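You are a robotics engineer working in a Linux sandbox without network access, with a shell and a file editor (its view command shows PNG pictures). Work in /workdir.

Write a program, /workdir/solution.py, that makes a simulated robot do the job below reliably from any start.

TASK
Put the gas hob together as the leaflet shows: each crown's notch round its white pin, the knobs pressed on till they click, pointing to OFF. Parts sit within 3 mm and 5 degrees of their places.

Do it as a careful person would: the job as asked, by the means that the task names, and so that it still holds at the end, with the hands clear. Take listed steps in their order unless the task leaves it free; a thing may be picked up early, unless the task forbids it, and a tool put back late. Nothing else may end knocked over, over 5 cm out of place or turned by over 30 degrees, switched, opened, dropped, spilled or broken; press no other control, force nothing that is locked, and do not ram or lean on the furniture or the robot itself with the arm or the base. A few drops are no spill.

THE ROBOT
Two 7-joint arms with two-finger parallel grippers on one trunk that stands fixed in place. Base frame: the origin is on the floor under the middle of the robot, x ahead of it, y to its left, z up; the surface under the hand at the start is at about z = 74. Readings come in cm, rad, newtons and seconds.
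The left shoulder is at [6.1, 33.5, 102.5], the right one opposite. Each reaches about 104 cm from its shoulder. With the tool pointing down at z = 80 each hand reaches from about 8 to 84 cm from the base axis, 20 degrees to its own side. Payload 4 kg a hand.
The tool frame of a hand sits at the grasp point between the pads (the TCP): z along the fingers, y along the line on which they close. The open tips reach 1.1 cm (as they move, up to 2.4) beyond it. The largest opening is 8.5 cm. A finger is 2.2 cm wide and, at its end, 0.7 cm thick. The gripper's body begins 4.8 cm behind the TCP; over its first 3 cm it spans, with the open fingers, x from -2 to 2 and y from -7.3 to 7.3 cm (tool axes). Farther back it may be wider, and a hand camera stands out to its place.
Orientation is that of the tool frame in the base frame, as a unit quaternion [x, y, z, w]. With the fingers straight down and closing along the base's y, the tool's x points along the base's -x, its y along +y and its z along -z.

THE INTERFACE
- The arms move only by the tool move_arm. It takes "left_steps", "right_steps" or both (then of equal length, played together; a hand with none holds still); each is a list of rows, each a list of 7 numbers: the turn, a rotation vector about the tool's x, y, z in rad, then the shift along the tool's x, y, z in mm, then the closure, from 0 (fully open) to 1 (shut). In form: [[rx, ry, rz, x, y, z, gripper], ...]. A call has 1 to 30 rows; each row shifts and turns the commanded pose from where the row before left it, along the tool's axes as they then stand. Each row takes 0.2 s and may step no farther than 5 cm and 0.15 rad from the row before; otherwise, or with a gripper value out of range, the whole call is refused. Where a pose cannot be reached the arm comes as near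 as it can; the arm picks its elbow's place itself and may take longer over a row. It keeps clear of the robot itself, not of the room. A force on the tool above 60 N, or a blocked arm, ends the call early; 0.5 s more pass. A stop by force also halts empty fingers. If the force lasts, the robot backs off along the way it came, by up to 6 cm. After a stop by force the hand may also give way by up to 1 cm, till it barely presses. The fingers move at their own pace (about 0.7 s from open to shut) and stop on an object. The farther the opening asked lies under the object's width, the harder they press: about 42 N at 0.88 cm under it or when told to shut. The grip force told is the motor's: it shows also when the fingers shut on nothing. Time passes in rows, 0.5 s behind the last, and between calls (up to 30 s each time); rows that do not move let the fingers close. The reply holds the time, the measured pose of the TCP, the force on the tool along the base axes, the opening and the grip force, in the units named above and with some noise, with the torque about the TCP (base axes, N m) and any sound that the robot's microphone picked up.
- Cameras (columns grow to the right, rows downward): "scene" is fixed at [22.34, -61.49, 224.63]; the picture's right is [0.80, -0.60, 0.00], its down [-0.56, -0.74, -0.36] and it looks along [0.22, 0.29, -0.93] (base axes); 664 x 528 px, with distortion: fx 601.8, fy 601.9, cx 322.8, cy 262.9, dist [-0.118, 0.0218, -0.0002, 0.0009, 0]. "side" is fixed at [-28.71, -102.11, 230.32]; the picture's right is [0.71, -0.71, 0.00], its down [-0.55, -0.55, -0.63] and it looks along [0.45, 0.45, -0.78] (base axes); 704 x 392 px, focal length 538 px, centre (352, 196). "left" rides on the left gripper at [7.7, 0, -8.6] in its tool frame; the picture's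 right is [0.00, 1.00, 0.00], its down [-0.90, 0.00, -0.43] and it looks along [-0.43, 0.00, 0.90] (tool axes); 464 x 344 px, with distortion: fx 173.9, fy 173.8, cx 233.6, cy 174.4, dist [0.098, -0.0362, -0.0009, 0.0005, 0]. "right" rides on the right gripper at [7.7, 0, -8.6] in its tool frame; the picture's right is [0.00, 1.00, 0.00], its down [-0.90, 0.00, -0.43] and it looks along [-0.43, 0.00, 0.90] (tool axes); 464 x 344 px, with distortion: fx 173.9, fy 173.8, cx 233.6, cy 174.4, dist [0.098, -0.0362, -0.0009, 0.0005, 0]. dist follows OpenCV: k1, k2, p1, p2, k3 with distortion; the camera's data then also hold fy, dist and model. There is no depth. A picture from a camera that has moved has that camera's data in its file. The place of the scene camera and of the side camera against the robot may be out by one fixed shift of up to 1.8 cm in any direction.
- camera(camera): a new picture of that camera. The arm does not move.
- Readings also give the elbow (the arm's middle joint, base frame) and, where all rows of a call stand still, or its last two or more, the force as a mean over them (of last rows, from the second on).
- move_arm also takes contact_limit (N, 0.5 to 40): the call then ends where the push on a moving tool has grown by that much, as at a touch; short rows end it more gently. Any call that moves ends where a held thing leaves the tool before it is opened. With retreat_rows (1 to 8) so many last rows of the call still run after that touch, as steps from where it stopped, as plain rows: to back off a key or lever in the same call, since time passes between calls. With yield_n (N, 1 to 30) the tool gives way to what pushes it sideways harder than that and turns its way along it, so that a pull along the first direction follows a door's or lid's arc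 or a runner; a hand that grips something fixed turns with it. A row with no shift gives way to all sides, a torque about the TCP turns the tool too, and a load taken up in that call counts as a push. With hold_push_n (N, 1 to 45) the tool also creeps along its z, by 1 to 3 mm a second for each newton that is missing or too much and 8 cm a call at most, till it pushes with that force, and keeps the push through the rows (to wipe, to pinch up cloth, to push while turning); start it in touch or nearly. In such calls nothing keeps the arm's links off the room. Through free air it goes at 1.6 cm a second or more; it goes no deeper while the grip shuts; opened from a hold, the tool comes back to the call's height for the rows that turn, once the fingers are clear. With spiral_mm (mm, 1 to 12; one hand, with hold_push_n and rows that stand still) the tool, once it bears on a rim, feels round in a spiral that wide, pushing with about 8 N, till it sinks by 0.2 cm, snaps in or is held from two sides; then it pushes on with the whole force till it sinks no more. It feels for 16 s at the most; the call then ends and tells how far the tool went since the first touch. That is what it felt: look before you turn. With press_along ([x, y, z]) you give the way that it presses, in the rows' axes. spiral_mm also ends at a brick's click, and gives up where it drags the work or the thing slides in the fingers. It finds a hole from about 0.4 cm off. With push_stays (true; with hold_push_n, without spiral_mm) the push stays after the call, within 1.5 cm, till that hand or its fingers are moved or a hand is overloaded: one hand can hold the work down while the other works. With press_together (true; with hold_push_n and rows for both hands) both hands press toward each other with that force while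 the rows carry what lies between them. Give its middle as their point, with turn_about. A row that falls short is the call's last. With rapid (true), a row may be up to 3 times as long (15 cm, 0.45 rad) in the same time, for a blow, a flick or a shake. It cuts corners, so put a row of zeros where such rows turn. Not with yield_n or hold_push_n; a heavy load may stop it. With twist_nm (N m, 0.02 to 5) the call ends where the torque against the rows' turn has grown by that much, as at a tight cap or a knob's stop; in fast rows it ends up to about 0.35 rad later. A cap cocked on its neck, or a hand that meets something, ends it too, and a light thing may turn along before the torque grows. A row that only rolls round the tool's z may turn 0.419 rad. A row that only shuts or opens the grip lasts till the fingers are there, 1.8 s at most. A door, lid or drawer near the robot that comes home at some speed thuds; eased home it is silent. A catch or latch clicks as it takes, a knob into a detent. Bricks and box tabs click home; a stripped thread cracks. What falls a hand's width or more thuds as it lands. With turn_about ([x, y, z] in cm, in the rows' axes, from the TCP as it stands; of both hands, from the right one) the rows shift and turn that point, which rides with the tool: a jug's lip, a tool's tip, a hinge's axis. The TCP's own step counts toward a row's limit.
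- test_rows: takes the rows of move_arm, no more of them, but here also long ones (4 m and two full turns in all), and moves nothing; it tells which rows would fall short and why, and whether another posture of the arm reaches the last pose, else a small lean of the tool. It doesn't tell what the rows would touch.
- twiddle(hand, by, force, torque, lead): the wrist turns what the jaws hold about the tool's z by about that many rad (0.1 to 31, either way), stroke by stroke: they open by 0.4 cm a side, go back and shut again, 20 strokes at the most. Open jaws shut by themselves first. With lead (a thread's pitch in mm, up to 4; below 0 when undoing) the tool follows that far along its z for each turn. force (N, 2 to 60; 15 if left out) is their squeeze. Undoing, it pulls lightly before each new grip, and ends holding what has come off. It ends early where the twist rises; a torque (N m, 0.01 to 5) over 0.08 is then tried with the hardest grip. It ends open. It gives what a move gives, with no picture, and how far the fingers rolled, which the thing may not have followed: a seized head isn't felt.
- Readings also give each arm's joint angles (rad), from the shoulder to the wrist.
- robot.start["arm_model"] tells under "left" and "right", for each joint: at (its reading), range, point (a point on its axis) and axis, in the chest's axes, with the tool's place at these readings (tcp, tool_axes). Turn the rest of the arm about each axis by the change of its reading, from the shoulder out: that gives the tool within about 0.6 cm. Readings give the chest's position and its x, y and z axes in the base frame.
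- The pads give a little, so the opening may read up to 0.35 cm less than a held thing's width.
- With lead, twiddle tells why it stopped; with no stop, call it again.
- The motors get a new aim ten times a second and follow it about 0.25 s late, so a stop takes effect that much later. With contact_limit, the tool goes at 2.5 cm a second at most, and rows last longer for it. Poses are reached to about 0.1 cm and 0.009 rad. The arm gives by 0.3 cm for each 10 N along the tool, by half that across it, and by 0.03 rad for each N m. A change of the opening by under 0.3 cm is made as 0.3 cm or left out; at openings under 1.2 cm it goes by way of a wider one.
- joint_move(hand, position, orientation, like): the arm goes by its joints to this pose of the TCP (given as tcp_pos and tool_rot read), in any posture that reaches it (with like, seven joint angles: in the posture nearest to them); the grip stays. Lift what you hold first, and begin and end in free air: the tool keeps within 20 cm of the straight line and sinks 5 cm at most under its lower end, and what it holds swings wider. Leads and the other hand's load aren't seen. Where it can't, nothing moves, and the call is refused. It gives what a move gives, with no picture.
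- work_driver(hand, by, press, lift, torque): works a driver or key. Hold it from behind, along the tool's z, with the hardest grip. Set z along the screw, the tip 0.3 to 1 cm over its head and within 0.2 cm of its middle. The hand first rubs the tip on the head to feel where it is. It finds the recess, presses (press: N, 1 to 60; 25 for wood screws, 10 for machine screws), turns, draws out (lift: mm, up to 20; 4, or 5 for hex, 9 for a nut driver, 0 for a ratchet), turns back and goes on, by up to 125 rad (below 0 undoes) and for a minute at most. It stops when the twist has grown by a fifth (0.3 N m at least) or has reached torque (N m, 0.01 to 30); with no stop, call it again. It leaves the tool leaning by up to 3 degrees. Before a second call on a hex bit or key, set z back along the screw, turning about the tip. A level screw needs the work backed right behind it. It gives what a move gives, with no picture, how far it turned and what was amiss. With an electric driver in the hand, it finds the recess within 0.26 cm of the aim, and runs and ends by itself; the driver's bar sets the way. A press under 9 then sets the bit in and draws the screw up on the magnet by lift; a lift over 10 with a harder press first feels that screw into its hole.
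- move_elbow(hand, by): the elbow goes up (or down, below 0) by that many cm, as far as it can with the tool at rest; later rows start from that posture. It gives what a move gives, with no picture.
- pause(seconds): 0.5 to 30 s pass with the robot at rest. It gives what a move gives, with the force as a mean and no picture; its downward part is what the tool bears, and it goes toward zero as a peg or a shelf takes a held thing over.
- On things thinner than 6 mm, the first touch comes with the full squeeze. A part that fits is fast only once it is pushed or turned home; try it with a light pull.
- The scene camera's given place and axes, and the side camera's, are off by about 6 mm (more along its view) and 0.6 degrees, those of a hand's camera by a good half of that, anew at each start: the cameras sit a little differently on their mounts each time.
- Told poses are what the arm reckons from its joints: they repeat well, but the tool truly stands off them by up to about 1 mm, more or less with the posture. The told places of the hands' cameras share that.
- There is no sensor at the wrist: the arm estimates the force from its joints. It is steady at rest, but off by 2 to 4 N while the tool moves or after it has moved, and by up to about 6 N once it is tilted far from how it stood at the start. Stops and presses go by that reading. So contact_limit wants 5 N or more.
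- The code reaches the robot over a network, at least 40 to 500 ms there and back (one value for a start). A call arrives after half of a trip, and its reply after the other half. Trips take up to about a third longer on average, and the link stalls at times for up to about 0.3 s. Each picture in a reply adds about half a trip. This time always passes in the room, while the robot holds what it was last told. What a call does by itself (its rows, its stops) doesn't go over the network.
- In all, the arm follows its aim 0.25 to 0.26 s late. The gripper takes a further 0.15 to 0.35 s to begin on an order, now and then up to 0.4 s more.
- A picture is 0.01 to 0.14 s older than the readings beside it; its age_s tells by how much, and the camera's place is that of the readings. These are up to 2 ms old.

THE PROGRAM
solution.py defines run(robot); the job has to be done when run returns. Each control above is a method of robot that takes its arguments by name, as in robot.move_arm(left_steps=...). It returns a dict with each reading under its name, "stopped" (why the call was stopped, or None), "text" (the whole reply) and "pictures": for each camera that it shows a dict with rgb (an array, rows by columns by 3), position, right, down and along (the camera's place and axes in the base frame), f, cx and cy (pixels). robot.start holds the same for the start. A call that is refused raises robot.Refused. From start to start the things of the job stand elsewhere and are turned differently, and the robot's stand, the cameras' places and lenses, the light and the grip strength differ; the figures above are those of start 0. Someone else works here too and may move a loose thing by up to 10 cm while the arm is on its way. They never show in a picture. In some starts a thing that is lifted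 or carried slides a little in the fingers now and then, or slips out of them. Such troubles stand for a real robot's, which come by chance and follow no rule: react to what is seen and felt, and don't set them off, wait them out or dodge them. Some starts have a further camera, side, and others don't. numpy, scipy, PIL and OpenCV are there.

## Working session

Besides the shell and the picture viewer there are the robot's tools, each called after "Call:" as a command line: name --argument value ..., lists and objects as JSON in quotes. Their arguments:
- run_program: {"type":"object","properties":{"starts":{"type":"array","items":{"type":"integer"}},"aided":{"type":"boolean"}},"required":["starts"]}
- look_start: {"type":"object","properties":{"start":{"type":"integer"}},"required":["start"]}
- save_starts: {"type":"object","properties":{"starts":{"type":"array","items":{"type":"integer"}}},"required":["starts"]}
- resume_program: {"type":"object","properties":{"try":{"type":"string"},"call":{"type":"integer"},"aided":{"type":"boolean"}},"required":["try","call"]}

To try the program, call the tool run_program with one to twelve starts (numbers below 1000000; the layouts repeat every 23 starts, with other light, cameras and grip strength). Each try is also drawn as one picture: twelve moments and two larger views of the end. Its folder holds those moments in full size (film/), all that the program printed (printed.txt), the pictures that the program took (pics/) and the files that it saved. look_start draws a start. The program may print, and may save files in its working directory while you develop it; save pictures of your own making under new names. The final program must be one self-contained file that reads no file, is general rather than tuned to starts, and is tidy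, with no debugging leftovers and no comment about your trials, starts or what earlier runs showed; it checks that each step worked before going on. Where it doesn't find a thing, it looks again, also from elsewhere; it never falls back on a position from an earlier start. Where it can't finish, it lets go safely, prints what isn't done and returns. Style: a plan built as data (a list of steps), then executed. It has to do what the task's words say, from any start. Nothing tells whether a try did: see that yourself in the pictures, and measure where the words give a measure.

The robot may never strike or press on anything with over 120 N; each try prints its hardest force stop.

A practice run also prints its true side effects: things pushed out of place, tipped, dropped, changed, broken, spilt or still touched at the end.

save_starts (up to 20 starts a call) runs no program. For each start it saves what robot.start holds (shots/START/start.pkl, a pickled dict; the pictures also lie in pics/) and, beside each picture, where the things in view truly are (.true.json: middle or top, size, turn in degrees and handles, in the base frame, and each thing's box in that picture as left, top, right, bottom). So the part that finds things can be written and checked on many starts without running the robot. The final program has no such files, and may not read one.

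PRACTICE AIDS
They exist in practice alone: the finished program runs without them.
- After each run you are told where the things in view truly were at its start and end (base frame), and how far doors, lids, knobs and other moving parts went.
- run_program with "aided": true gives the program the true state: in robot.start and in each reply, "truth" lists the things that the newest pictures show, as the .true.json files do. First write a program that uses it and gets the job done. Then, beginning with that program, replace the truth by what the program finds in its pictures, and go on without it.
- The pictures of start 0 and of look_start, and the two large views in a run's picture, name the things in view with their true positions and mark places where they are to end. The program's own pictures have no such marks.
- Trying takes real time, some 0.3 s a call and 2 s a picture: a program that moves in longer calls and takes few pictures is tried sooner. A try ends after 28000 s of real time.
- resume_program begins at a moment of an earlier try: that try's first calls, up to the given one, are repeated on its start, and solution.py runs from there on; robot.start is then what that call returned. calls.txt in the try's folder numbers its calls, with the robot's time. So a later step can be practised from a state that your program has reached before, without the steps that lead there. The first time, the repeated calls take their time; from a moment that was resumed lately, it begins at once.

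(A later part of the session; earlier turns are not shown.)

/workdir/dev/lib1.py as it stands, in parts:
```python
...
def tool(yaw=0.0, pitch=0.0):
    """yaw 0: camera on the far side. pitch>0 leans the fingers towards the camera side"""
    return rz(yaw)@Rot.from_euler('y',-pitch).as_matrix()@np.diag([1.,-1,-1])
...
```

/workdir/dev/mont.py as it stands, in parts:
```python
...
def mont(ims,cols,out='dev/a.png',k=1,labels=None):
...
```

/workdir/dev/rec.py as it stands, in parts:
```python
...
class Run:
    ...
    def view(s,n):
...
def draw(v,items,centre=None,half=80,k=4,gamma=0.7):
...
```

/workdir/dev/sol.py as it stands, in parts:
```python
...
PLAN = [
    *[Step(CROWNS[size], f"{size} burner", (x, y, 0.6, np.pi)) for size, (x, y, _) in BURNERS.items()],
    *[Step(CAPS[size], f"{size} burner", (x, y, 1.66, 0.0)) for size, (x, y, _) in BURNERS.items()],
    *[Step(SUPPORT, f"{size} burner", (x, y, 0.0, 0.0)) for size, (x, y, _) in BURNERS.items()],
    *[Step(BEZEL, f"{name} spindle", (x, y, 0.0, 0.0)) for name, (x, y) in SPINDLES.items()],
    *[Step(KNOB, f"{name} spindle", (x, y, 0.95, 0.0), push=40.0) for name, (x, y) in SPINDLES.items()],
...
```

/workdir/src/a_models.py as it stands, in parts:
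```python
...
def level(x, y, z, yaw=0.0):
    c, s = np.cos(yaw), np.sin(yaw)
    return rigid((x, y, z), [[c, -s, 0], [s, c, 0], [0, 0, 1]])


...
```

```bash
cd /workdir; sed -n 330,620p src/d_job.py; cat dev/harness.py; cat dev/build.sh; cat dev/ends.py
```

```text
            if share > 0.6:
                arm.camera_frame, arm.camera_error = rigid(np.mean(shifts, axis=0)), error
                return arm.camera_frame @ found
        raise Hopeless(f"the {arm.side} hand's camera does not show the hob as it should")

    # Finding a part

    def leads(self, kind):
        """Guesses at a part's place: what is known, then what the scene camera shows, then all over the table."""
        worktop, last = self.worktop, [self.worktop.hob]

        def known():
            for _ in range(4):
                parts = [part for part in worktop.loose if part.kind is kind]
                if parts:
                    part = max(parts, key=lambda part: (not (part.share and worktop.lies_flat(part)), part.pose[1, 3]))
                    last.append(part.pose)
                    yield part
                    if not part.share:
                        return

        yield from known()
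        self.survey()
        yield from known()
        for place in sorted(worktop.grid(range(-16, 33, 15), range(-60, 61, 15)), key=lambda at: apart(rigid(at), last[-1])):
            yield Part(kind, rigid(place), 0.0)
            yield from (part for part in known() if part.share)

    def look_for(self, guess):
        """The part at a guess, measured from near by: from above and, unless it lies flat, from two sides too."""
        worktop, kind, centre = self.worktop, guess.kind, guess.pose[:2, 3]
        views = [self.look_at(guess)]
        if guess in worktop.loose and guess.share:
            worktop.loose.remove(guess)
        if views[0] is None:
            return None
        for part in worktop.take_in(views[0], centre, 16):
            if part.kind is kind and apart(part.pose, guess.pose) < 3:
                if part.share > 0.75:
                    return part
                worktop.loose.remove(part)
        if not worktop.missing(kind):
            return None
        for _ in range(2):
            views.append(self.look_at(guess, 0.6, views))
        return worktop.take_in_fallen(views, kind, centre)

    def locate(self, kind):
        for guess in self.leads(kind):
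            part = self.look_for(guess)
            if part:
                return part
        raise Hopeless(f"no {kind.name} is to be found")

    # Moving a part

    def choose(self, part, step=None):
        """The next transfer of a part: to a step's seat if that goes well, else to a free spot from which it does."""
        kind, ground = part.kind, self.worktop.ground(without=part)

        def at(pose):
            return {arm: best_tools(arm, kind, pose, ground) for arm in self.arms}

        picks, puts = at(part.pose), step and at(self.worktop.seat(step))
        best, least = None, np.inf
        if step and self.worktop.lies_flat(part):
            best = best_transfer(kind, picks, puts, True, self.failed)
            least = best.cost - 2.0
        if least > 1.0:
            spots = [spot for spot in self.worktop.free_spots(kind, ground) if step or apart(rigid(spot), part.pose) > 14]
            for spot, yaw in product(spots, np.arange(0, kind.period or 0.1, np.pi / 4)):
                there = at(level(*spot, yaw))
                first = best_transfer(kind, picks, there, False, self.failed)
                cost = first.cost + (best_transfer(kind, there, puts, True, self.failed).cost if step else 0.0)
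                if cost < least:
                    best, least = first, cost
        if best is None or not np.isfinite(best.cost):
            raise Hemmed(f"the {kind.name} can't be gripped where it lies")
        return best

    def headroom(self, tool, opening):
        """How far above a pose the hand, opened or not, is clear of everything that may lie about."""
        points = np.concatenate([hand_points(opening), hand_points(OPEN)])
        return max(0.8 - self.worktop.skyline().gap(carry(tool, points), 0.8), 1.0)

    def pick(self, part, transfer):
        arm, hold, kind = transfer.arm, transfer.hold, part.kind
        arm.closure, arm.hold = 0.0, hold
        self.travel(arm, raised(transfer.pick, self.headroom(transfer.pick, hold.width)))
        view = arm.look()
        pose, share, _ = fit_pose([view], kind.model, part.pose, (0.3, 0.3, 0.02, 1e-4, 1e-4, 0.03), (6, 4, 2, 2))
        if share < 0.4 or apart(pose, part.pose) > 0.5:
            raise Trouble(f"the {kind.name} is no longer where it was")
        grasp = rigid(pose[:3, 3] - part.pose[:3, 3]) @ transfer.pick
        arm.set_opening(hold.width + hold.slack)
        if arm.lower(grasp, 8.0) and arm.pose[2, 3] > grasp[2, 3] + 0.25:
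            raise Trouble(f"the fingers met something beside the {kind.name}")
        arm.set_opening(0)
        if abs(arm.opening + 0.05 - hold.width) > 0.35:
            raise Trouble(f"the fingers did not close on the {kind.name} as they should")
        in_hand = inv(arm.pose) @ grasp @ inv(hold.tool)
        in_hand[1, 3] = 0.0
        arm.held = Part(kind, in_hand)
        self.worktop.loose.remove(part)

    def against_bare(self, arm, tool):
        """A tool pose near this one from which the held part is seen against the bare plate or table."""
        ground, plate, points = self.worktop.ground(), self.worktop.hob[2, 3], cloud(arm.held.solid(), 1.5)
        tools = np.array([level(r * np.cos(a), r * np.sin(a), 0) for r in (0, 3, 5, 7) for a in ALL_ROUND[::2]]) @ tool
        gaps = ground.gap(carry(tools, np.concatenate([points, hand_points(arm.hold.width)])), 1.6)
        tools[:, 2, 3] += np.maximum(1.2 - gaps, 0)
        cameras = (tools @ CAMERA_MOUNT)[:, None, :3, 3]
        rays = carry(tools, points) - cameras
        behind = cameras + rays * (plate + 0.5 - cameras[..., 2:]) / rays[..., 2:]
        clutter = (ground.height(behind, 0.8) > plate + 0.1).mean(1)
        return tools[np.argmin(clutter + 0.02 * norm(tools[:, :3, 3] - tool[:3, 3], axis=1) + 0.2 * arm.strain(tools))]

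    def regard(self, arm):
        """Measures the held part in the fingers; gives the hob's pose as the same picture has it."""
        view = arm.look()
        still, slid = [fit_held(view, arm.pose, arm.held, looseness) for looseness in (0.012, 0.3)]
        moved = norm(slid.middle() - arm.held.middle()) > 0.25 or tilt_of(inv(arm.held.pose) @ slid.pose) > 0.07
        arm.held = slid if moved and slid.share > still.share + 0.05 else still
        return self.worktop.hob_in(view, Part(arm.held.kind, arm.pose @ arm.held.pose))

    def seat_part(self, arm, goal, step):
        """Brings the held part over its seat, lowers it in by touch, and presses it home if it has to click."""
        kind, on_hob = step.kind, inv(self.worktop.hob) @ goal
        arm.clicked = False
        for leeway in (0.55, 0.85):
            above = raised(self.worktop.hob @ on_hob @ inv(arm.held.pose), kind.entry + 0.7)
            self.travel(arm, self.against_bare(arm, above) if kind.family in ("cap", "knob") else above)
            tool = self.regard(arm) @ on_hob @ inv(arm.held.pose)
            if apart(arm.pose, tool) > 1.0 or arm.pose[2, 3] < tool[2, 3] + kind.entry + 0.3:
                self.travel(arm, raised(tool, kind.entry + 0.7))
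            arm.lower(raised(tool, -0.4), 6.0)
            if arm.pose[2, 3] < tool[2, 3] + leeway * kind.ledge:
                break
            arm.move(raised(arm.pose, 1.0))
        else:
            raise Trouble(f"the {kind.name} does not go down into its seat")
        if step.push and not arm.clicked:
            arm.press(step.push)
            if not arm.clicked:
                raise Trouble(f"the {kind.name} has not clicked")
        return self.let_go(arm)

    def set_down(self, arm, goal):
        self.travel(arm, raised(goal @ inv(arm.held.pose), 2.0))
        self.regard(arm)
        tool = goal @ inv(arm.held.pose)
        arm.lower(raised(tool, -0.8), 6.0)
        if arm.pose[2, 3] > tool[2, 3] + 0.7:
            self.worktop.blocked += Part(arm.held.kind, goal).solid()
            raise Trouble(f"there is something under the {arm.held.kind.name}")
        self.let_go(arm)

    def let_go(self, arm):
        """Opens the fingers a little and rises clear; gives the part that they held, if any."""
        part = arm.held and arm.release()
        if part:
            self.worktop.loose.append(part)
        arm.set_opening(max(arm.opening, arm.hold.width) + arm.hold.slack)
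        arm.move(raised(arm.pose, self.headroom(arm.pose, arm.hold.width)))
        return part

    def put_aside(self, arm):
        """Sets the held part down on the free spot that is easiest to reach."""
        ground = self.worktop.ground()
        goals = [level(*spot, yaw) for spot in self.worktop.free_spots(arm.held.kind, ground) for yaw in ALL_ROUND]
        tools = np.reshape(goals, (-1, 4, 4)) @ inv(arm.held.pose)
        costs = (arm.strain(tools) + arm.strain(raised(tools, 8)) + 0.02 * norm((tools - arm.pose)[:, :2, 3], axis=1)
                 + ground.crowding(carry(tools, hand_points(arm.hold.width + arm.hold.slack))))
        if not np.isfinite(costs).any():
            raise Hopeless(f"there is no room to put the {arm.held.kind.name} down")
        self.set_down(arm, goals[costs.argmin()])

    def make_room(self, part):
        """Moves the nearest thing that can be lifted away from a part."""
        worktop = self.worktop
        lifts = [step for step in PLAN if step in worktop.seated and step.kind is SUPPORT]
        others = [*[other for other in worktop.loose if other is not part and other.share],
                  *[Part(SUPPORT, worktop.seat(step)) for step in lifts]]
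        other = min(others, key=lambda other: apart(other.pose, part.pose) - other.kind.radius, default=None)
        if other is None or apart(other.pose, part.pose) > other.kind.radius + part.kind.radius + 5:
            raise Hopeless(f"the {part.kind.name} is out of the fingers' reach")
        if other not in worktop.loose:
            worktop.seated -= {step for step in lifts if apart(worktop.seat(step), other.pose) < 1}
            worktop.loose.append(other)
        transfer = self.choose(other)
        self.pick(other, transfer)
        self.set_down(transfer.arm, transfer.goal)

    # Checking and carrying out the steps

    def inspect(self, step):
        """Whether a step's part sits as it should; if in doubt, it is looked at from a second side too."""
        kind, views = step.kind, []
        leeway = 2.0 if step.push else 1.0
        for _ in range(2):
            expected = Part(kind, self.worktop.seat(step))
            views.append(self.look_at(expected, 0.7, views))
            seat = self.worktop.hob_in(views[-1], expected) @ level(*step.seat)
            fits = [fit_pose(views, kind.model, seat @ level(0, 0, 0, turn), (0.2, 0.2, 0.2, 0.03, 0.03, 0.1), (5, 3, 2, 2))
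                    for turn in ((0, -0.12, 0.12) if kind.family == "crown" else (0,))]
            pose, share, _ = max(fits, key=lambda fitted: fitted[1])
            off = inv(seat) @ pose
            misses = (apart(seat, pose) / 0.25, abs(yaw_of(off)) / 0.06 * bool(kind.period),
                      (off[2, 3] + 0.5 * kind.radius * tilt_of(off)) / (0.55 * kind.ledge))
            if share > 0.55 and max(misses) < leeway:
                return True
        return False

    def advance(self, step):
        """Moves a step's part once: into its seat, or to a spot on the way there."""
        part = self.locate(step.kind)
        try:
            transfer = self.choose(part, step)
        except Hemmed:
            return self.make_room(part)
        self.failed[transfer.arm, transfer.hold] += 1
        self.pick(part, transfer)
        if transfer.final:
            part = self.seat_part(transfer.arm, transfer.goal, step)
            if not self.inspect(step):
                raise Trouble(f"the {step.kind.name} does not sit as it should")
            self.worktop.loose.remove(part)
            self.worktop.seated.add(step)
        else:
            self.set_down(transfer.arm, transfer.goal)
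        self.failed[transfer.arm, transfer.hold] -= 1

    def recover(self, trouble):
        """Frees both hands after some trouble."""
        for _ in range(5):
            print(f"Trouble: {trouble}.")
            if isinstance(trouble, Slipped):
                x, y = trouble.part.pose[:2, 3]
                self.worktop.loose.append(Part(trouble.part.kind, level(x, y, self.worktop.floor(x, y)), 0.0))
            try:
                for arm in self.arms:
                    if arm.held:
                        self.put_aside(arm)
                    elif arm.closure > 0:
                        self.let_go(arm)
                        arm.closure = 0.0
                return
            except Trouble as further:
                trouble = further
        raise Hopeless(trouble)

    def undone(self):
        return [step for step in PLAN if not self.worktop or step not in self.worktop.seated]

    def work(self):
        tries = Counter()
        while self.undone():
            step = self.undone()[0]
            tries[step] += 1
            if tries[step] > 12:
                raise Hopeless(f"the {step} has been tried too often")
            try:
                self.advance(step)
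            except Trouble as trouble:
                self.recover(trouble)

    def finish(self):
        """Lowers whatever is still held till it rests, lets go of it and takes the hands away."""
        for arm in self.arms:
            with suppress(Trouble):
                for _ in range(4):
                    if arm.held and arm.lower(raised(arm.pose, -5), 6.0):
                        self.let_go(arm)
            with suppress(Trouble):
                if self.worktop:
                    self.park(arm)


def run(robot):
    job = Job(robot)
    try:
        job.set_up()
        job.work()
    except (Trouble, Hopeless) as trouble:
        print(f"Stopped: {trouble}.")
    job.finish()
    for step in job.undone():
        print(f"Not done: {step}.")


# ------------------------------------------------------------------ development harness
import pickle as _pickle, time as _time, traceback as _tb, os as _os
np.set_printoptions(precision=3, suppress=True, linewidth=220)
_REPLAY = None   # (path, number of calls)
_NOTES = []
_LOG = open("trace.txt", "w")
def _p(*a):
    print(*a, file=_LOG, flush=True)
class _Rec:
    def __init__(s, robot):
        s.r = robot; s.Refused = robot.Refused; s.calls = []; s.old = []; s.start = robot.start; s.truth = None; s.t = 0
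        if _REPLAY:
            s.start, s.old = _pickle.load(open(_REPLAY[0], "rb")); s.old = s.old[:_REPLAY[1]]
    def __getattr__(s, name):
        def f(**kw):
            n = len(s.calls)
            if n < len(s.old):
                assert s.old[n][0] == name, (n, name, s.old[n][0])
                r = s.old[n][2]
            else:
                r = getattr(s.r, name)(**kw)
            s.calls.append((name, kw, r))
            s.t = r.get("t", s.t)
            if r.get("truth"): s.truth = r["truth"]
            if name == "camera": _p(f"  #{n+1} camera", kw["camera"], "pic", sum(c[0] == "camera" for c in s.calls))
            else:
                h = "left" if "left_steps" in kw or kw.get("hand") == "left" else "right"
                extra = [l for l in r["text"].split("\n") if not l.startswith(("t:", "left_", "right_", "chest", "truth")) and "joints allow" not in l]
                _p(f"  #{n+1} {name} {h} n={len(kw.get(h+'_steps', []))}", {k: v for k, v in kw.items() if not k.endswith("steps") and k != "press_along"} or "", "t", r.get("t"), r.get(h+"_tcp_pos"), "F", r.get(h+"_wrist_force"), "op", r.get(h+"_opening"), r.get(h+"_grip_force"), "q", np.round(r.get(h+"_joint angles", 0), 2).tolist(), " | ".join(extra).replace("the force on the tool changed by as much as was asked; the commanded pose now lies on the row's line, as far along as the tool got", "TOUCH")[:300])
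            return r
        return f
_NM = {"knob bezel": "bezel", "hob knob": "knob"}
def _vs(rec, kind, pose):
    c = [x for x in rec.truth or [] if _NM.get(x["name"], x["name"].replace(" burner", "")) == kind.name]
    if not c: return "(no truth)"
    mid = (pose @ level(0, 0, kind.height / 2))[:3, 3]
    x = min(c, key=lambda x: norm(x["centre"] - mid))
    off = {"crown": -90, "knob": 90}.get(kind.family, 0)
    dy = np.degrees(wrap(yaw_of(pose) - np.radians(x["yaw"] + off), kind.period)).round(1) if kind.period else ""
    return f"truth {x['centre']} yaw {x['yaw']} tilt {x['tilt']} ERR {(mid - x['centre']).round(2)} dyaw {dy}"
def _fmt(x):
    if isinstance(x, Part): return f"<{x.kind.name} {x.pose[:3,3].round(2)} yaw {np.degrees(yaw_of(x.pose)):.1f} tilt {np.degrees(tilt_of(x.pose)):.1f} s {x.share:.2f}>"
    if isinstance(x, Transfer): return f"<{x.arm.side} cost {x.cost:.2f} final {x.final} w {x.hold.width} lean {np.degrees(np.arcsin(x.pick[2,0])):.0f} pick {x.pick[:3,3].round(1)} yaw {np.degrees(yaw_of(x.pick)):.0f} put {x.put[:3,3].round(1)} yaw {np.degrees(yaw_of(x.put)):.0f}>"
    if isinstance(x, Arm): return x.side
    if isinstance(x, Kind): return x.name
    if isinstance(x, View): return "view"
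    if isinstance(x, (list, tuple)): return "[" + ", ".join(map(_fmt, x)) + "]"
    if isinstance(x, np.ndarray) and x.shape == (4, 4): return f"({x[:3,3].round(2)} yaw {np.degrees(yaw_of(x)):.2f})"
    return str(x)
_JOB = []
def _trace(Job, name):
    old = getattr(Job, name)
    def f(self, *a, **k):
        if name == "set_up": _JOB.append(self)
        job = _JOB[-1]
        _p(f"> {name}", *map(_fmt, a)); t = _time.process_time()
        if name == "regard": _NOTES.append(("regard", len(job.robot.calls) + 1, a[0].held.kind.name, a[0].held.pose.copy(), a[0].hold.width))
        try: r = old(self, *a, **k)
        except (Trouble, Hopeless) as e:
            _p(f"! {name}: {e}"); raise
        more = ""
        if isinstance(r, Part): more = _vs(job.robot, r.kind, r.pose)
        if name == "inspect": more = _vs(job.robot, a[0].kind, job.worktop.seat(a[0]))
        if name == "inspect": _NOTES.append(("inspect", len(job.robot.calls), PLAN.index(a[0]), job.worktop.hob.copy()))
        if name == "calibrate": more = a[0].camera_error; _NOTES.append(("calibrate", a[0].side, a[0].camera_frame, a[0].camera_error))
        if name == "regard" and a[0].held:
            w = a[0].pose @ a[0].held.pose
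            more = f"held {_fmt(Part(a[0].held.kind, w, a[0].held.share))} in hand {a[0].held.pose[:3,3]} " + _vs(job.robot, a[0].held.kind, w)
        _p(f"< {name}", _fmt(r) if r is not None else "", more, f"cpu {_time.process_time()-t:.1f}")
        if name == "advance" and a[0] in job.worktop.seated: _p(f"done {a[0]} t={job.robot.t} calls={len(job.robot.calls)}")
        return r
    setattr(Job, name, f)
for _n in "set_up calibrate take_in take_in_fallen look_for survey choose pick regard inspect advance seat_part let_go recover set_down put_aside make_room review".split():
    for _c in (Job, Worktop):
        if hasattr(_c, _n): _trace(_c, _n)
_lower = Arm.lower
def lower(self, goal, limit):
    r = _lower(self, goal, limit)
    _p(f"  lower {self.held.kind.name if self.held else 'empty'} touch {r} miss {(self.pose - goal)[:3,3].round(2)}")
    return r
Arm.lower = lower
_fit_held = fit_held
def fit_held(view, tool, part, looseness):
    r = _fit_held(view, tool, part, looseness)
    _p(f"  fit_held {part.kind.name} {looseness} shift {(r.middle() - part.middle()).round(2)} tilt {np.degrees(tilt_of(inv(part.pose) @ r.pose)):.1f} turn {np.degrees(yaw_of(inv(part.pose) @ r.pose)):.1f} s {r.share:.2f}")
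    return r
_run = run
def run(robot):
    rec = _Rec(robot)
    try: _run(rec)
    except BaseException:
        _tb.print_exc(); _tb.print_exc(file=_LOG)
    finally:
        _pickle.dump((rec.start, rec.calls), open("rec.pkl", "wb")); _pickle.dump(_NOTES, open("notes.pkl", "wb")); _LOG.flush()
#!/bin/bash
# usage: dev/build.sh [clean | extra python line]
cd /workdir
cat src/a_models.py src/b_vision.py src/c_motion.py src/d_job.py > dev/sol.py
if [ "$1" = clean ]; then cp dev/sol.py solution.py; else cat dev/sol.py dev/harness.py > solution.py; echo "$1" >> solution.py; fi
python3 -m py_compile solution.py
"""Judges runs from their traces: last truth seen for each inspected part, and troubles."""
import sys,glob,re
for d in sorted(sum([glob.glob(f'/workdir/runs/{int(a):03d}_*') for a in sys.argv[1:]],[]),key=lambda d:(d.split('_')[0],int(d.split('start')[1]))):
    t=open(d+'/trace.txt').read()
    print(d.split('/')[-1],'done',t.count('\ndone '),'slips',t.count('left the tool')//1,'|',open(d+'/printed.txt').read().replace('\n',' / ')[:600])
```

```bash
cd /workdir; dev/build.sh; ls runs | tail -3
```

```text
011_start7
011_start8
011_start9
```

Call:
run_program --starts '[11,9,4,0]' --aided true

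```text
start 11: the program ran to its end; ended at 684 s after 301 calls; force stops 0; side effects: none; picture: runs/012_start11/film.png
truly, at the start (base frame, cm): small burner crown middle [86.2, 23.2, 74.8], turned -171.0 degrees; small burner cap middle [52.0, -49.0, 74.7], turned -103.0 degrees; pan support middle [56.9, 26.1, 76.3], turned 168.0 degrees; medium burner crown middle [51.6, 40.3, 74.8], turned 176.0 degrees; medium burner cap middle [69.6, -49.8, 74.7], turned -102.0 degrees; pan support middle [74.2, 22.0, 76.3], turned -90.0 degrees; large burner crown middle [71.9, 46.7, 74.8], turned -129.0 degrees; large burner cap middle [81.1, -45.7, 74.7], turned 103.0 degrees; pan support middle [68.3, -32.1, 76.3], turned -83.0 degrees; knob bezel middle [46.6, -33.5, 74.4], turned -91.0 degrees; knob bezel middle [80.8, -27.0, 74.4], turned -160.0 degrees; knob bezel middle [70.8, 33.3, 74.4], turned -115.0 degrees; hob knob middle [59.0, -57.7, 75.4], turned 48.0 degrees; hob knob middle [53.0, -29.3, 75.4], turned 143.0 degrees; hob knob middle [55.8, -37.0, 75.4], turned 58.0 degrees; gas hob middle [65.0, -5.0, 77.0], turned -90.0 degrees
truly, at the end (base frame, cm): small burner crown middle [57.3, 3.5, 79.4], turned -90.0 degrees; small burner cap middle [57.3, 3.6, 80.3], turned -58.0 degrees; pan support middle [73.0, 3.5, 80.3], turned -180.0 degrees; medium burner crown middle [73.1, 3.5, 79.4], turned -91.0 degrees; medium burner cap middle [73.1, 3.6, 80.3], turned -58.0 degrees; pan support middle [57.3, 3.5, 80.3], turned -90.0 degrees; large burner crown middle [73.1, -13.5, 79.4], turned -91.0 degrees; large burner cap middle [73.1, -13.5, 80.3], turned 134.0 degrees; pan support middle [73.1, -13.5, 80.3], turned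 -90.0 degrees; knob bezel middle [54.9, -19.0, 78.4], turned -76.0 degrees; knob bezel middle [58.8, -13.8, 78.4], turned -160.0 degrees; knob bezel middle [55.0, -8.6, 78.4], turned -156.0 degrees; hob knob middle [55.0, -19.0, 80.4], turned -90.0 degrees; hob knob middle [55.0, -8.6, 80.4], turned -90.0 degrees; hob knob middle [58.8, -13.8, 80.4], turned -90.0 degrees

start 9: the program ran to its end; ended at 714 s after 283 calls; force stops 0; side effects: none; picture: runs/012_start9/film.png
truly, at the start (base frame, cm): small burner crown middle [57.4, 45.7, 74.8], turned 118.0 degrees; small burner cap middle [60.0, -27.4, 74.7], turned 176.0 degrees; pan support middle [54.1, 22.4, 76.3], turned -92.0 degrees; medium burner crown middle [65.9, 26.7, 74.8], turned 92.0 degrees; medium burner cap middle [90.4, -49.1, 74.7], turned 100.0 degrees; pan support middle [91.1, 34.4, 76.3], turned -62.0 degrees; large burner crown middle [73.2, 37.2, 74.8], turned -41.0 degrees; large burner cap middle [63.0, -57.2, 74.7], turned -11.0 degrees; pan support middle [79.5, -33.5, 76.3], turned 169.0 degrees; knob bezel middle [46.9, -31.7, 74.4], turned -61.0 degrees; knob bezel middle [57.2, -37.3, 74.4], turned -27.0 degrees; knob bezel middle [58.5, 35.4, 74.4], turned -73.0 degrees; hob knob middle [61.7, -43.8, 75.4], turned 95.0 degrees; hob knob middle [52.5, -52.8, 75.4], turned -37.0 degrees; hob knob middle [46.4, -52.8, 75.4], turned -10.0 degrees; gas hob middle [65.0, -5.0, 77.0], turned -90.0 degrees
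truly, at the end (base frame, cm): small burner crown middle [57.3, 3.5, 79.4], turned -89.0 degrees; small burner cap middle [57.3, 3.5, 80.3], turned 149.0 degrees; pan support middle [57.3, 3.5, 80.3], turned -90.0 degrees; medium burner crown middle [73.1, 3.5, 79.4], turned -90.0 degrees; medium burner cap middle [73.0, 3.5, 80.3], turned 144.0 degrees; pan support middle [73.1, 3.5, 80.3], turned -90.0 degrees; large burner crown middle [73.1, -13.5, 79.4], turned -90.0 degrees; large burner cap middle [73.1, -13.5, 80.3], turned 21.0 degrees; pan support middle [73.0, -13.5, 80.3], turned 180.0 degrees; knob bezel middle [58.8, -13.8, 78.4], turned -33.0 degrees; knob bezel middle [54.9, -19.1, 78.4], turned -12.0 degrees; knob bezel middle [55.0, -8.5, 78.4], turned -117.0 degrees; hob knob middle [55.0, -8.6, 80.4], turned -90.0 degrees; hob knob middle [58.8, -13.8, 80.4], turned -91.0 degrees; hob knob middle [55.0, -19.0, 80.4], turned -90.0 degrees

start 4: the program ran to its end; ended at 620 s after 304 calls; force stops 0; side effects: none; picture: runs/012_start4/film.png
truly, at the start (base frame, cm): small burner crown middle [90.7, 13.7, 74.8], turned 179.0 degrees; small burner cap middle [55.8, -62.9, 74.7], turned -86.0 degrees; pan support middle [51.0, 10.7, 76.3], turned 2.0 degrees; medium burner crown middle [59.7, 30.3, 74.8], turned 148.0 degrees; medium burner cap middle [83.4, -55.3, 74.7], turned 63.0 degrees; pan support middle [72.7, 11.8, 76.3], turned -86.0 degrees; large burner crown middle [73.0, 24.9, 74.8], turned -61.0 degrees; large burner cap middle [58.0, -51.9, 74.7], turned -85.0 degrees; pan support middle [72.5, -40.7, 76.3], turned -90.0 degrees; knob bezel middle [50.6, -37.6, 74.4], turned 78.0 degrees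; knob bezel middle [74.5, -51.4, 74.4], turned -169.0 degrees; knob bezel middle [49.6, 23.3, 74.4], turned -105.0 degrees; hob knob middle [54.3, -44.5, 75.4], turned 169.0 degrees; hob knob middle [64.8, -64.6, 75.4], turned -95.0 degrees; hob knob middle [84.9, -41.1, 75.4], turned 132.0 degrees; gas hob middle [65.0, -15.0, 77.0], turned -90.0 degrees
truly, at the end (base frame, cm): small burner crown middle [57.3, -6.5, 79.4], turned -90.0 degrees; small burner cap middle [57.3, -6.5, 80.3], turned -26.0 degrees; pan support middle [57.3, -6.5, 80.3], turned 0.0 degrees; medium burner crown middle [73.1, -6.5, 79.4], turned -90.0 degrees; medium burner cap middle [73.0, -6.6, 80.3], turned 93.0 degrees; pan support middle [73.1, -6.5, 80.3], turned -90.0 degrees; large burner crown middle [73.1, -23.5, 79.4], turned -90.0 degrees; large burner cap middle [73.1, -23.5, 80.3], turned -57.0 degrees; pan support middle [73.1, -23.5, 80.3], turned -90.0 degrees; knob bezel middle [58.9, -23.8, 78.4], turned 124.0 degrees; knob bezel middle [55.1, -29.0, 78.4], turned -152.0 degrees; knob bezel middle [55.0, -18.6, 78.4], turned -82.0 degrees; hob knob middle [58.8, -23.8, 80.4], turned -90.0 degrees; hob knob middle [55.0, -29.0, 80.4], turned -90.0 degrees; hob knob middle [55.0, -18.6, 80.4], turned -90.0 degrees
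Trouble: the medium crown has slipped out of the fingers.

start 0: the program ran to its end; ended at 633 s after 280 calls; force stops 0; side effects: none; picture: runs/012_start0/film.png
truly, at the start (base frame, cm): small burner crown middle [49.3, 34.1, 74.8], turned 110.0 degrees; small burner cap middle [55.5, -72.1, 74.7], turned -122.0 degrees; pan support middle [62.6, 10.8, 76.3], turned -78.0 degrees; medium burner crown middle [59.0, 27.3, 74.8], turned -58.0 degrees; medium burner cap middle [67.5, -68.8, 74.7], turned 140.0 degrees; pan support middle [79.3, 11.3, 76.3], turned 0.0 degrees; large burner crown middle [68.2, 24.3, 74.8], turned 153.0 degrees; large burner cap middle [69.2, -45.5, 74.7], turned 32.0 degrees; pan support middle [86.6, -54.4, 76.3], turned 124.0 degrees; knob bezel middle [55.2, -43.0, 74.4], turned -25.0 degrees; knob bezel middle [87.2, -32.6, 74.4], turned -95.0 degrees; knob bezel middle [47.8, 13.1, 74.4], turned -86.0 degrees; hob knob middle [50.0, -59.8, 75.4], turned -85.0 degrees; hob knob middle [63.8, -57.4, 75.4], turned -35.0 degrees; hob knob middle [61.1, -50.2, 75.4], turned 156.0 degrees; gas hob middle [65.0, -20.0, 77.0], turned -90.0 degrees
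truly, at the end (base frame, cm): small burner crown middle [57.3, -11.5, 79.4], turned -90.0 degrees; small burner cap middle [57.3, -11.5, 80.3], turned -49.0 degrees; pan support middle [57.2, -11.5, 80.3], turned -90.0 degrees; medium burner crown middle [73.1, -11.5, 79.4], turned -90.0 degrees; medium burner cap middle [73.0, -11.5, 80.9], turned 97.0 degrees; pan support middle [73.0, -11.5, 80.3], turned 0.0 degrees; large burner crown middle [73.1, -28.5, 79.4], turned -90.0 degrees; large burner cap middle [73.1, -28.5, 80.3], turned 48.0 degrees; pan support middle [73.1, -28.5, 80.3], turned -90.0 degrees; knob bezel middle [55.1, -34.0, 78.4], turned -12.0 degrees; knob bezel middle [58.8, -28.8, 78.4], turned -124.0 degrees; knob bezel middle [55.1, -23.6, 78.4], turned -115.0 degrees; hob knob middle [55.0, -34.0, 80.4], turned -90.0 degrees; hob knob middle [58.8, -28.8, 80.4], turned -90.0 degrees; hob knob middle [55.0, -23.6, 80.4], turned -90.0 degrees
Trouble: the medium cap has slipped out of the fingers.
```

```bash
cd /workdir; grep -n "advance medium cap" runs/012_start0/trace.txt | head; awk '/> advance medium cap/{f=1} /> advance small cap/{f=0} f' runs/012_start0/trace.txt | cut -c1-260 | head -120
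```

```text
182:> advance medium cap on the medium burner
209:> advance medium cap on the medium burner
> advance medium cap on the medium burner
> look_for <medium cap [ 67.51 -68.84  73.97] yaw 0.2 tilt 0.0 s 1.00>
  #85 move_arm right n=13  t 220.9 [62.82, -66.21, 81.01] F [4.9, 1.3, -0.3] op 8.52 0.2 q [-0.44, 0.89, 0.18, 1.31, -0.22, 0.72, 0.16] 
  #86 camera right pic 26
> take_in view [ 67.508 -68.844] 16
< take_in [<medium cap [ 67.52 -68.85  73.97] yaw -1.4 tilt 0.0 s 1.00>]  cpu 0.1
< look_for <medium cap [ 67.52 -68.85  73.97] yaw -1.4 tilt 0.0 s 1.00> truth [67.5, -68.8, 74.7] yaw 140.0 tilt 0 ERR [ 0.02 -0.05 -0.03] dyaw  cpu 0.2
> choose <medium cap [ 67.52 -68.85  73.97] yaw -1.4 tilt 0.0 s 1.00> medium cap on the medium burner
< choose <right cost 0.21 final True w 5.3 lean 10 pick [ 67.4 -68.8  76.5] yaw -31 put [ 72.8 -11.6  82.2] yaw 15>  cpu 0.0
> pick <medium cap [ 67.52 -68.85  73.97] yaw -1.4 tilt 0.0 s 1.00> <right cost 0.21 final True w 5.3 lean 10 pick [ 67.4 -68.8  76.5] yaw -31 put [ 72.8 -11.6  82.2] yaw 15>
  #87 move_arm right n=7  t 223.7 [67.48, -68.8, 81.57] F [2.7, 1.3, 1.4] op 8.52 0.1 q [-0.45, 1.05, 0.21, 0.9, -0.22, 1.03, 0.09] 
  #88 camera right pic 27
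  #89 move_arm right n=1  t 225.5 [67.48, -68.79, 81.6] F [2.7, 1.3, 1.5] op 6.53 0.1 q [-0.45, 1.05, 0.21, 0.9, -0.22, 1.03, 0.09] 
  #90 move_arm right n=16 {'contact_limit': 8.0} t 229.4 [67.36, -68.75, 76.47] F [4.5, -0.6, 1.2] op 6.53 0.0 q [-0.45, 1.11, 0.21, 0.94, -0.22, 0.93, 0.09] 
  lower empty touch False miss [ 0.01 -0.01 -0.07]
  #91 move_arm right n=1  t 231.3 [67.35, -68.75, 76.46] F [4.6, -0.6, 1.2] op 5.24 41.4 q [-0.45, 1.11, 0.2, 0.94, -0.22, 0.93, 0.09] 
< pick   cpu 0.1
> seat_part right ([ 72.99 -11.53  79.63] yaw 14.95) medium cap on the medium burner
  #92 move_arm right n=29  t 233.7 [66.92, -64.34, 82.28] F [2.1, -1.2, 0.7] op 0.0 20.8 q [-0.38, 0.97, 0.22, 1.05, -0.22, 0.96, 0.12] stopped in row 7 (right hand): the held thing left the tool; the commanded pose is now the measured one
! seat_part: the medium cap has slipped out of the fingers
! advance: the medium cap has slipped out of the fingers
> recover the medium cap has slipped out of the fingers
> let_go right
  #93 move_arm right n=1  t 235.5 [66.92, -64.33, 82.28] F [1.6, -0.6, 1.6] op 6.53 0.0 q [-0.38, 0.97, 0.22, 1.05, -0.22, 0.96, 0.12] 
  #94 move_arm right n=6  t 237.5 [66.92, -64.38, 87.5] F [2.5, 2.7, -0.9] op 6.53 0.2 q [-0.38, 0.92, 0.23, 0.99, -0.21, 1.08, 0.11] 
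< let_go   cpu 0.0
< recover   cpu 0.0
> advance medium cap on the medium burner
> look_for <medium cap [ 67.06 -64.41  73.97] yaw 0.0 tilt 0.0 s 0.00>
  #95 move_arm right n=4  t 239.1 [63.71, -62.42, 86.99] F [2.4, -0.4, 0.6] op 8.52 0.1 q [-0.36, 0.88, 0.24, 1.08, -0.2, 1.1, 0.07] 
  #96 camera right pic 28
> take_in view [ 67.057 -64.412] 16
< take_in [<medium cap [ 62.98 -72.58  73.97] yaw 2.1 tilt 0.0 s 1.00>, <small cap [ 55.45 -72.22  73.97] yaw -0.7 tilt 0.0 s 1.00>, <knob [ 63.83 -57.38  73.97] yaw 55.3 tilt 0.0 s 1.00>, <knob [ 49.91 -59.84  73.97] yaw 5.4 tilt 0.0 s 1.00>]  cpu 0.2
< look_for   cpu 0.2
> survey
  #97 move_arm right n=13  t 243.1 [21.77, -70.56, 97.54] F [3.8, -0.2, 0.6] op 8.52 0.1 q [-0.96, 0.31, 0.29, 1.74, -0.1, 1.11, 0.87] 
  #98 camera scene pic 29
> take_in view [ 64.982 -20.024] 70
< take_in [<pan support [ 86.5  -54.44  73.97] yaw 34.3 tilt 0.0 s 1.00>, <pan support [62.61 10.77 73.97] yaw 12.1 tilt 0.0 s 1.00>, <large cap [ 69.22 -45.5   73.97] yaw -2.3 tilt 0.0 s 1.00>, <medium cap [ 62.74 -72.64  73.97] yaw 2.5 tilt 0.0 s 1.00>, <sma
< survey   cpu 0.8
> look_for <medium cap [ 62.74 -72.64  73.97] yaw 2.5 tilt 0.0 s 1.00>
  #99 move_arm right n=13  t 247.7 [58.04, -69.79, 80.97] F [2.3, -0.9, 0.5] op 8.52 0.2 q [-0.52, 0.85, 0.2, 1.4, -0.28, 0.68, 0.32] 
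  #100 camera right pic 30
> take_in view [ 62.741 -72.642] 16
< take_in [<small cap [ 55.43 -72.17  73.97] yaw 1.2 tilt 0.0 s 1.00>, <knob [ 63.84 -57.34  73.97] yaw 55.6 tilt 0.0 s 0.97>, <medium cap [ 62.81 -72.67  73.97] yaw 1.1 tilt 0.0 s 0.96>]  cpu 0.1
< look_for <medium cap [ 62.81 -72.67  73.97] yaw 1.1 tilt 0.0 s 0.96> truth [67.5, -68.8, 74.7] yaw 140.0 tilt 0 ERR [-4.69 -3.87 -0.03] dyaw  cpu 0.2
> choose <medium cap [ 62.81 -72.67  73.97] yaw 1.1 tilt 0.0 s 0.96> medium cap on the medium burner
< choose <right cost 0.66 final True w 5.3 lean 20 pick [ 62.5 -72.5  76.6] yaw -29 put [ 72.7 -11.6  82.3] yaw 15>  cpu 0.0
> pick <medium cap [ 62.81 -72.67  73.97] yaw 1.1 tilt 0.0 s 0.96> <right cost 0.66 final True w 5.3 lean 20 pick [ 62.5 -72.5  76.6] yaw -29 put [ 72.7 -11.6  82.3] yaw 15>
  #101 move_arm right n=7  t 250.4 [62.57, -72.56, 81.66] F [4.2, -0.5, 1.4] op 8.52 0.1 q [-0.55, 0.89, 0.17, 1.3, -0.3, 0.63, 0.34] 
  #102 camera right pic 31
  #103 move_arm right n=1  t 252.2 [62.57, -72.55, 81.69] F [4.1, -0.6, 1.4] op 6.53 0.1 q [-0.55, 0.89, 0.17, 1.3, -0.3, 0.63, 0.34] 
  #104 move_arm right n=16 {'contact_limit': 8.0} t 256.1 [62.65, -72.56, 76.54] F [0.4, -0.6, 1.1] op 6.53 0.0 q [-0.55, 0.97, 0.15, 1.32, -0.31, 0.53, 0.35] 
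  lower empty touch False miss [-0.   -0.   -0.07]
  #105 move_arm right n=1  t 258.0 [62.65, -72.56, 76.56] F [0.2, -0.6, 1.0] op 5.29 41.6 q [-0.55, 0.97, 0.15, 1.32, -0.31, 0.53, 0.35] 
< pick   cpu 0.1
> seat_part right ([ 72.99 -11.53  79.63] yaw 14.95) medium cap on the medium burner
  #106 move_arm right n=29  t 264.7 [65.59, -11.61, 83.67] F [3.4, -0.2, -0.9] op 5.24 41.6 q [0.47, 0.75, 0.18, 1.54, -0.18, 0.51, 0.04] 
> regard right
  #107 camera right pic 32
  fit_held medium cap 0.012 shift [0.   0.02 0.01] tilt 0.0 turn 0.0 s 0.36
  fit_held medium cap 0.3 shift [-0.24  0.    0.27] tilt 1.2 turn 0.0 s 1.00
< regard ([ 64.94 -20.04  78.06] yaw -0.08) held <medium cap [ 65.75 -11.58  80.71] yaw 14.9 tilt 1.6 s 1.00> in hand [-0.821  0.001  2.834] truth [65.8, -11.6, 81.8] yaw 97.0 tilt 179 ERR [-0.07  0.02 -0.39] dyaw  cpu 0.1
  #108 move_arm right n=8  t 267.6 [72.91, -11.54, 83.9] F [1.5, -0.5, -0.7] op 5.24 41.3 q [0.41, 0.9, 0.18, 1.19, -0.17, 0.74, 0.05] 
  #109 move_arm right n=9 {'contact_limit': 6.0} t 270.3 [72.79, -11.55, 82.78] F [4.7, -2.2, 1.0] op 5.24 41.1 q [0.41, 0.91, 0.18, 1.21, -0.17, 0.7, 0.05] stopped in row 9 (right hand): TOUCH
  lower medium cap touch True miss [-0.03  0.01  0.51]
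> let_go right
  #110 move_arm right n=1  t 271.7 [72.75, -11.52, 82.8] F [3.6, -1.1, -1.2] op 6.53 0.0 q [0.4, 0.91, 0.17, 1.2, -0.17, 0.71, 0.06] 
  #111 move_arm right n=2  t 272.9 [72.77, -11.63, 84.24] F [5.2, 0.5, -0.9] op 6.53 0.1 q [0.4, 0.89, 0.18, 1.19, -0.17, 0.74, 0.05] 
< let_go <medium cap [ 72.94 -11.54  79.83] yaw 14.8 tilt 0.3 s 1.00> truth [73.0, -11.5, 80.9] yaw 97.0 tilt 180 ERR [-0.06 -0.04 -0.37] dyaw  cpu 0.0
< seat_part <medium cap [ 72.94 -11.54  79.83] yaw 14.8 tilt 0.3 s 1.00> truth [73.0, -11.5, 80.9] yaw 97.0 tilt 180 ERR [-0.06 -0.04 -0.37] dyaw  cpu 0.3
> inspect medium cap on the medium burner
  #112 move_arm right n=6  t 274.9 [73.83, -11.22, 85.69] F [0.5, -0.1, 2.1] op 8.52 0.0 q [0.36, 1.09, 0.18, 0.65, -0.17, 1.31, 0.01] 
  #113 camera right pic 33
< inspect True truth [73.0, -11.5, 80.9] yaw 97.0 tilt 180 ERR [-0.01 -0.03 -0.57] dyaw  cpu 0.1
< advance   cpu 1.7
done medium cap on the medium burner t=274.9 calls=113
```

```bash
cd /workdir; cat dev/rec.py; cat dev/mont.py; ls runs/012_start0/pics | sed -n 28,40p
```

```text
from sol import *
import pickle,re,glob
np.set_printoptions(precision=3,suppress=True,linewidth=200)
NM={'knob bezel':'bezel','hob knob':'knob'}
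K={k.name:k for k in KINDS}
def tp(r,h): return rigid(r[h+'_tcp_pos'],Rotation.from_quat(r[h+'_tool_rot']).as_matrix())
class Run:
    def __init__(s,n,st="*"):
        s.dir=glob.glob(f"/workdir/runs/{int(n):03d}_start{st}")[0]
        s.start,s.calls=pickle.load(open(s.dir+'/rec.pkl','rb'))
        s.mount={h:CAMERA_MOUNT for h in('left','right')};s.notes=pickle.load(open(s.dir+'/notes.pkl','rb'))
        s.trace=open(s.dir+'/trace.txt').read()
        s.err={n[1]:n[2:] for n in s.notes if n[0]=='calibrate'}
    def view(s,n):
        name,kw,r=s.calls[n-1];h=kw['camera'];v=View(r['pictures'][h],*s.err.get(h,()));v.raw=r['pictures'][h]['rgb'];v.side=h
        if h in s.mount:
            v.tool=v.told@inv(s.mount[h])
            v.opening=next(c[2][h+'_opening'] for c in s.calls[n-1::-1] if h+'_opening' in c[2])
            v=v.without(placed(finger_solid(np.clip(v.opening,0,8.5))+PALM_SOLID,v.tool))
        v.truth=[];v.hob=None
        for x in r.get('truth') or []:
            if x['name']=='gas hob': v.hob=level(*x['centre'][:2],78);continue
            if x['name']=='leaflet': v.leaflet=x;continue
            k=K[NM.get(x['name'],x['name'].replace(' burner',''))]
            p=Part(k,level(*x['centre'],np.radians(x['yaw']+{'crown':-90,'knob':90}.get(k.family,0)))@level(0,0,-k.height/2));p.tilt=x['tilt'];v.truth.append(p)
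        return v
def draw(v,items,centre=None,half=80,k=4,gamma=0.7):
    im=(255*(v.raw/255.)**gamma).astype(np.uint8)[...,::-1]
    c=np.array([232,172]) if centre is None else v.project(np.array([centre]))[0].round().astype(int)
    M=np.array([[k,0,k*(half-c[0])],[0,k,k*(half-c[1])]],float)
    out=cv2.warpAffine(im,M,(2*half*k,2*half*k),flags=cv2.INTER_CUBIC)
    for model,pose,col in items:
        for tone,solid in model:
            _,px,_=outline(v,solid,inv(v.pose)@pose)
            for p in px: cv2.circle(out,tuple((p*k+M[:,2]).round().astype(int)),1,col,-1)
    return out
import sys, cv2, numpy as np, os
def mont(ims,cols,out='dev/a.png',k=1,labels=None):
    ims=[cv2.resize(i,None,fx=k,fy=k,interpolation=cv2.INTER_CUBIC) if k!=1 else i.copy() for i in ims]
    H=max(i.shape[0] for i in ims);W=max(i.shape[1] for i in ims)
    rows=-(-len(ims)//cols)
    M=np.zeros((H*rows,W*cols,3),np.uint8)
    for n,i in enumerate(ims):
        if i.ndim==2: i=cv2.cvtColor(i,cv2.COLOR_GRAY2BGR)
        if labels: cv2.putText(i,str(labels[n]),(3,14),0,.5,(0,0,255),1)
        M[n//cols*H:n//cols*H+i.shape[0],n%cols*W:n%cols*W+i.shape[1]]=i
    cv2.imwrite(out,M)
if __name__=='__main__':
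    k=float(sys.argv[1]);cols=int(sys.argv[2])
    mont([cv2.imread(f) for f in sys.argv[3:]],cols,k=k,labels=[os.path.basename(f) for f in sys.argv[3:]])
034_scene.png
037_left.json
037_left.png
041_right.json
041_right.png
048_right.json
048_right.png
054_right.json
054_right.png
057_right.json
057_right.png
061_left.json
061_left.png
```

```bash
cd /workdir; cat > dev/x1.py <<'E'
from rec import *
from mont import mont
r=Run(12,0)
ims=[]
for n,c in ((86,(67.5,-68.8,75)),(96,(62.8,-72.6,75)),(100,(62.8,-72.6,75)),(102,(62.8,-72.6,75)),(107,(65.7,-11.6,81.8)),(113,(73,-11.5,81))):
    v=r.view(n); ims.append(draw(v,[],np.array(c),half=55,k=4,gamma=0.55))
mont(ims,3,labels=[86,96,100,102,107,113])
E
python3 dev/x1.py
```

```text
(no output)
```

View /workdir/dev/a.png

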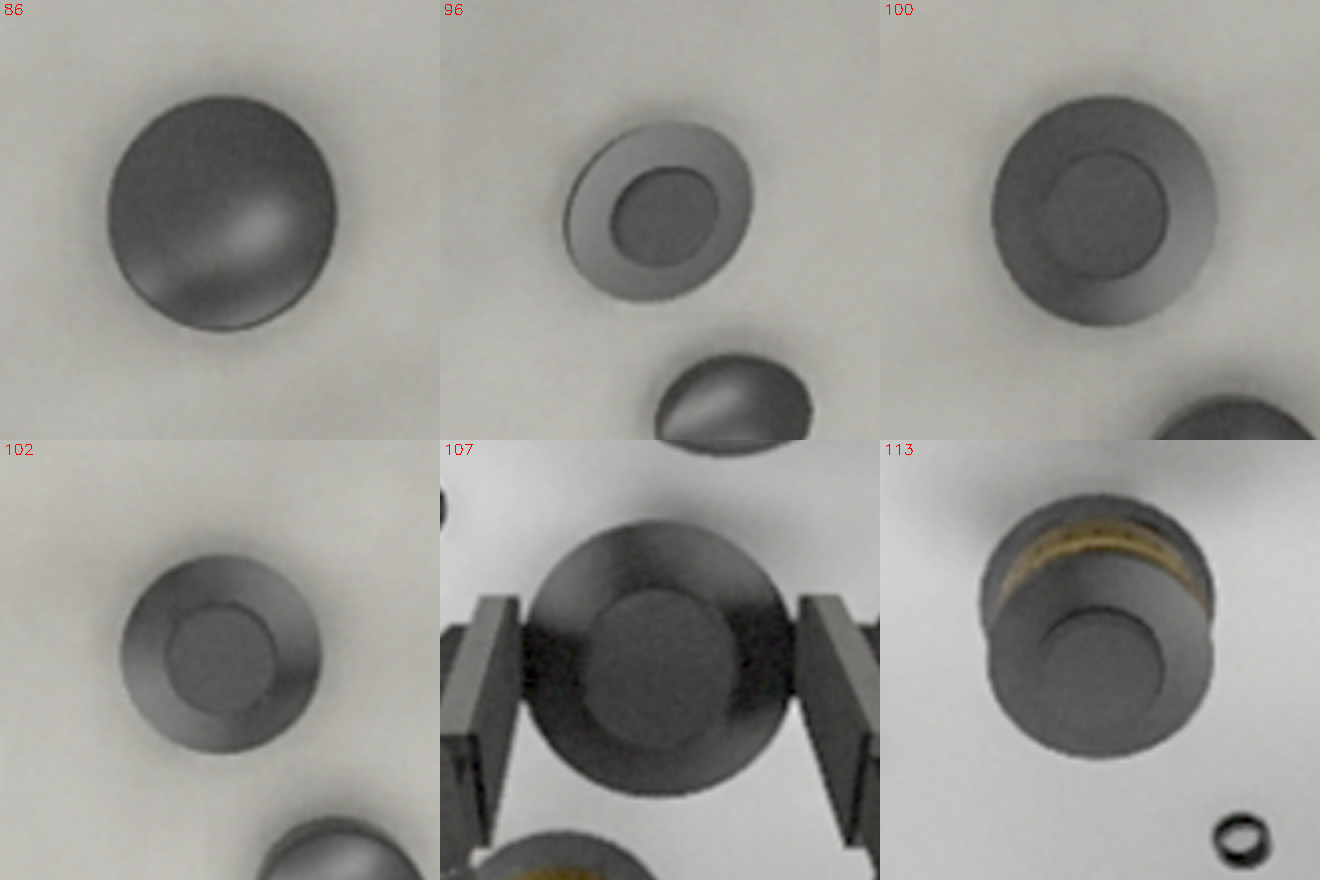

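```bash
cd /workdir; cat > dev/x2.py <<'E'
from rec import *
from mont import mont
ims=[];L=[]
for st in (0,9):
    r=Run(12,st)
    seen=set()
    for n in r.notes:
        if n[0]=='regard' and n[2].split()[-1] in('crown','bezel','knob'):
            if (n[2] in seen) or n[2]=='small crown': continue
            seen.add(n[2])
            v=r.view(n[1]); c=(v.tool@n[3])[:3,3]+(0,0,.8)
            ims.append(draw(v,[],c,half=55,k=3,gamma=0.7));L.append(n[2])
    for n in r.notes:
        if n[0]=='inspect' and n[2] in (0,9):
            v=r.view(n[1]); c=(n[3]@level(*PLAN[n[2]].seat))[:3,3]+(0,0,.8)
            ims.append(draw(v,[],c,half=55,k=3,gamma=0.7));L.append('insp')
mont(ims,4,labels=L)
E
python3 dev/x2.py
```

```text
(no output)
```

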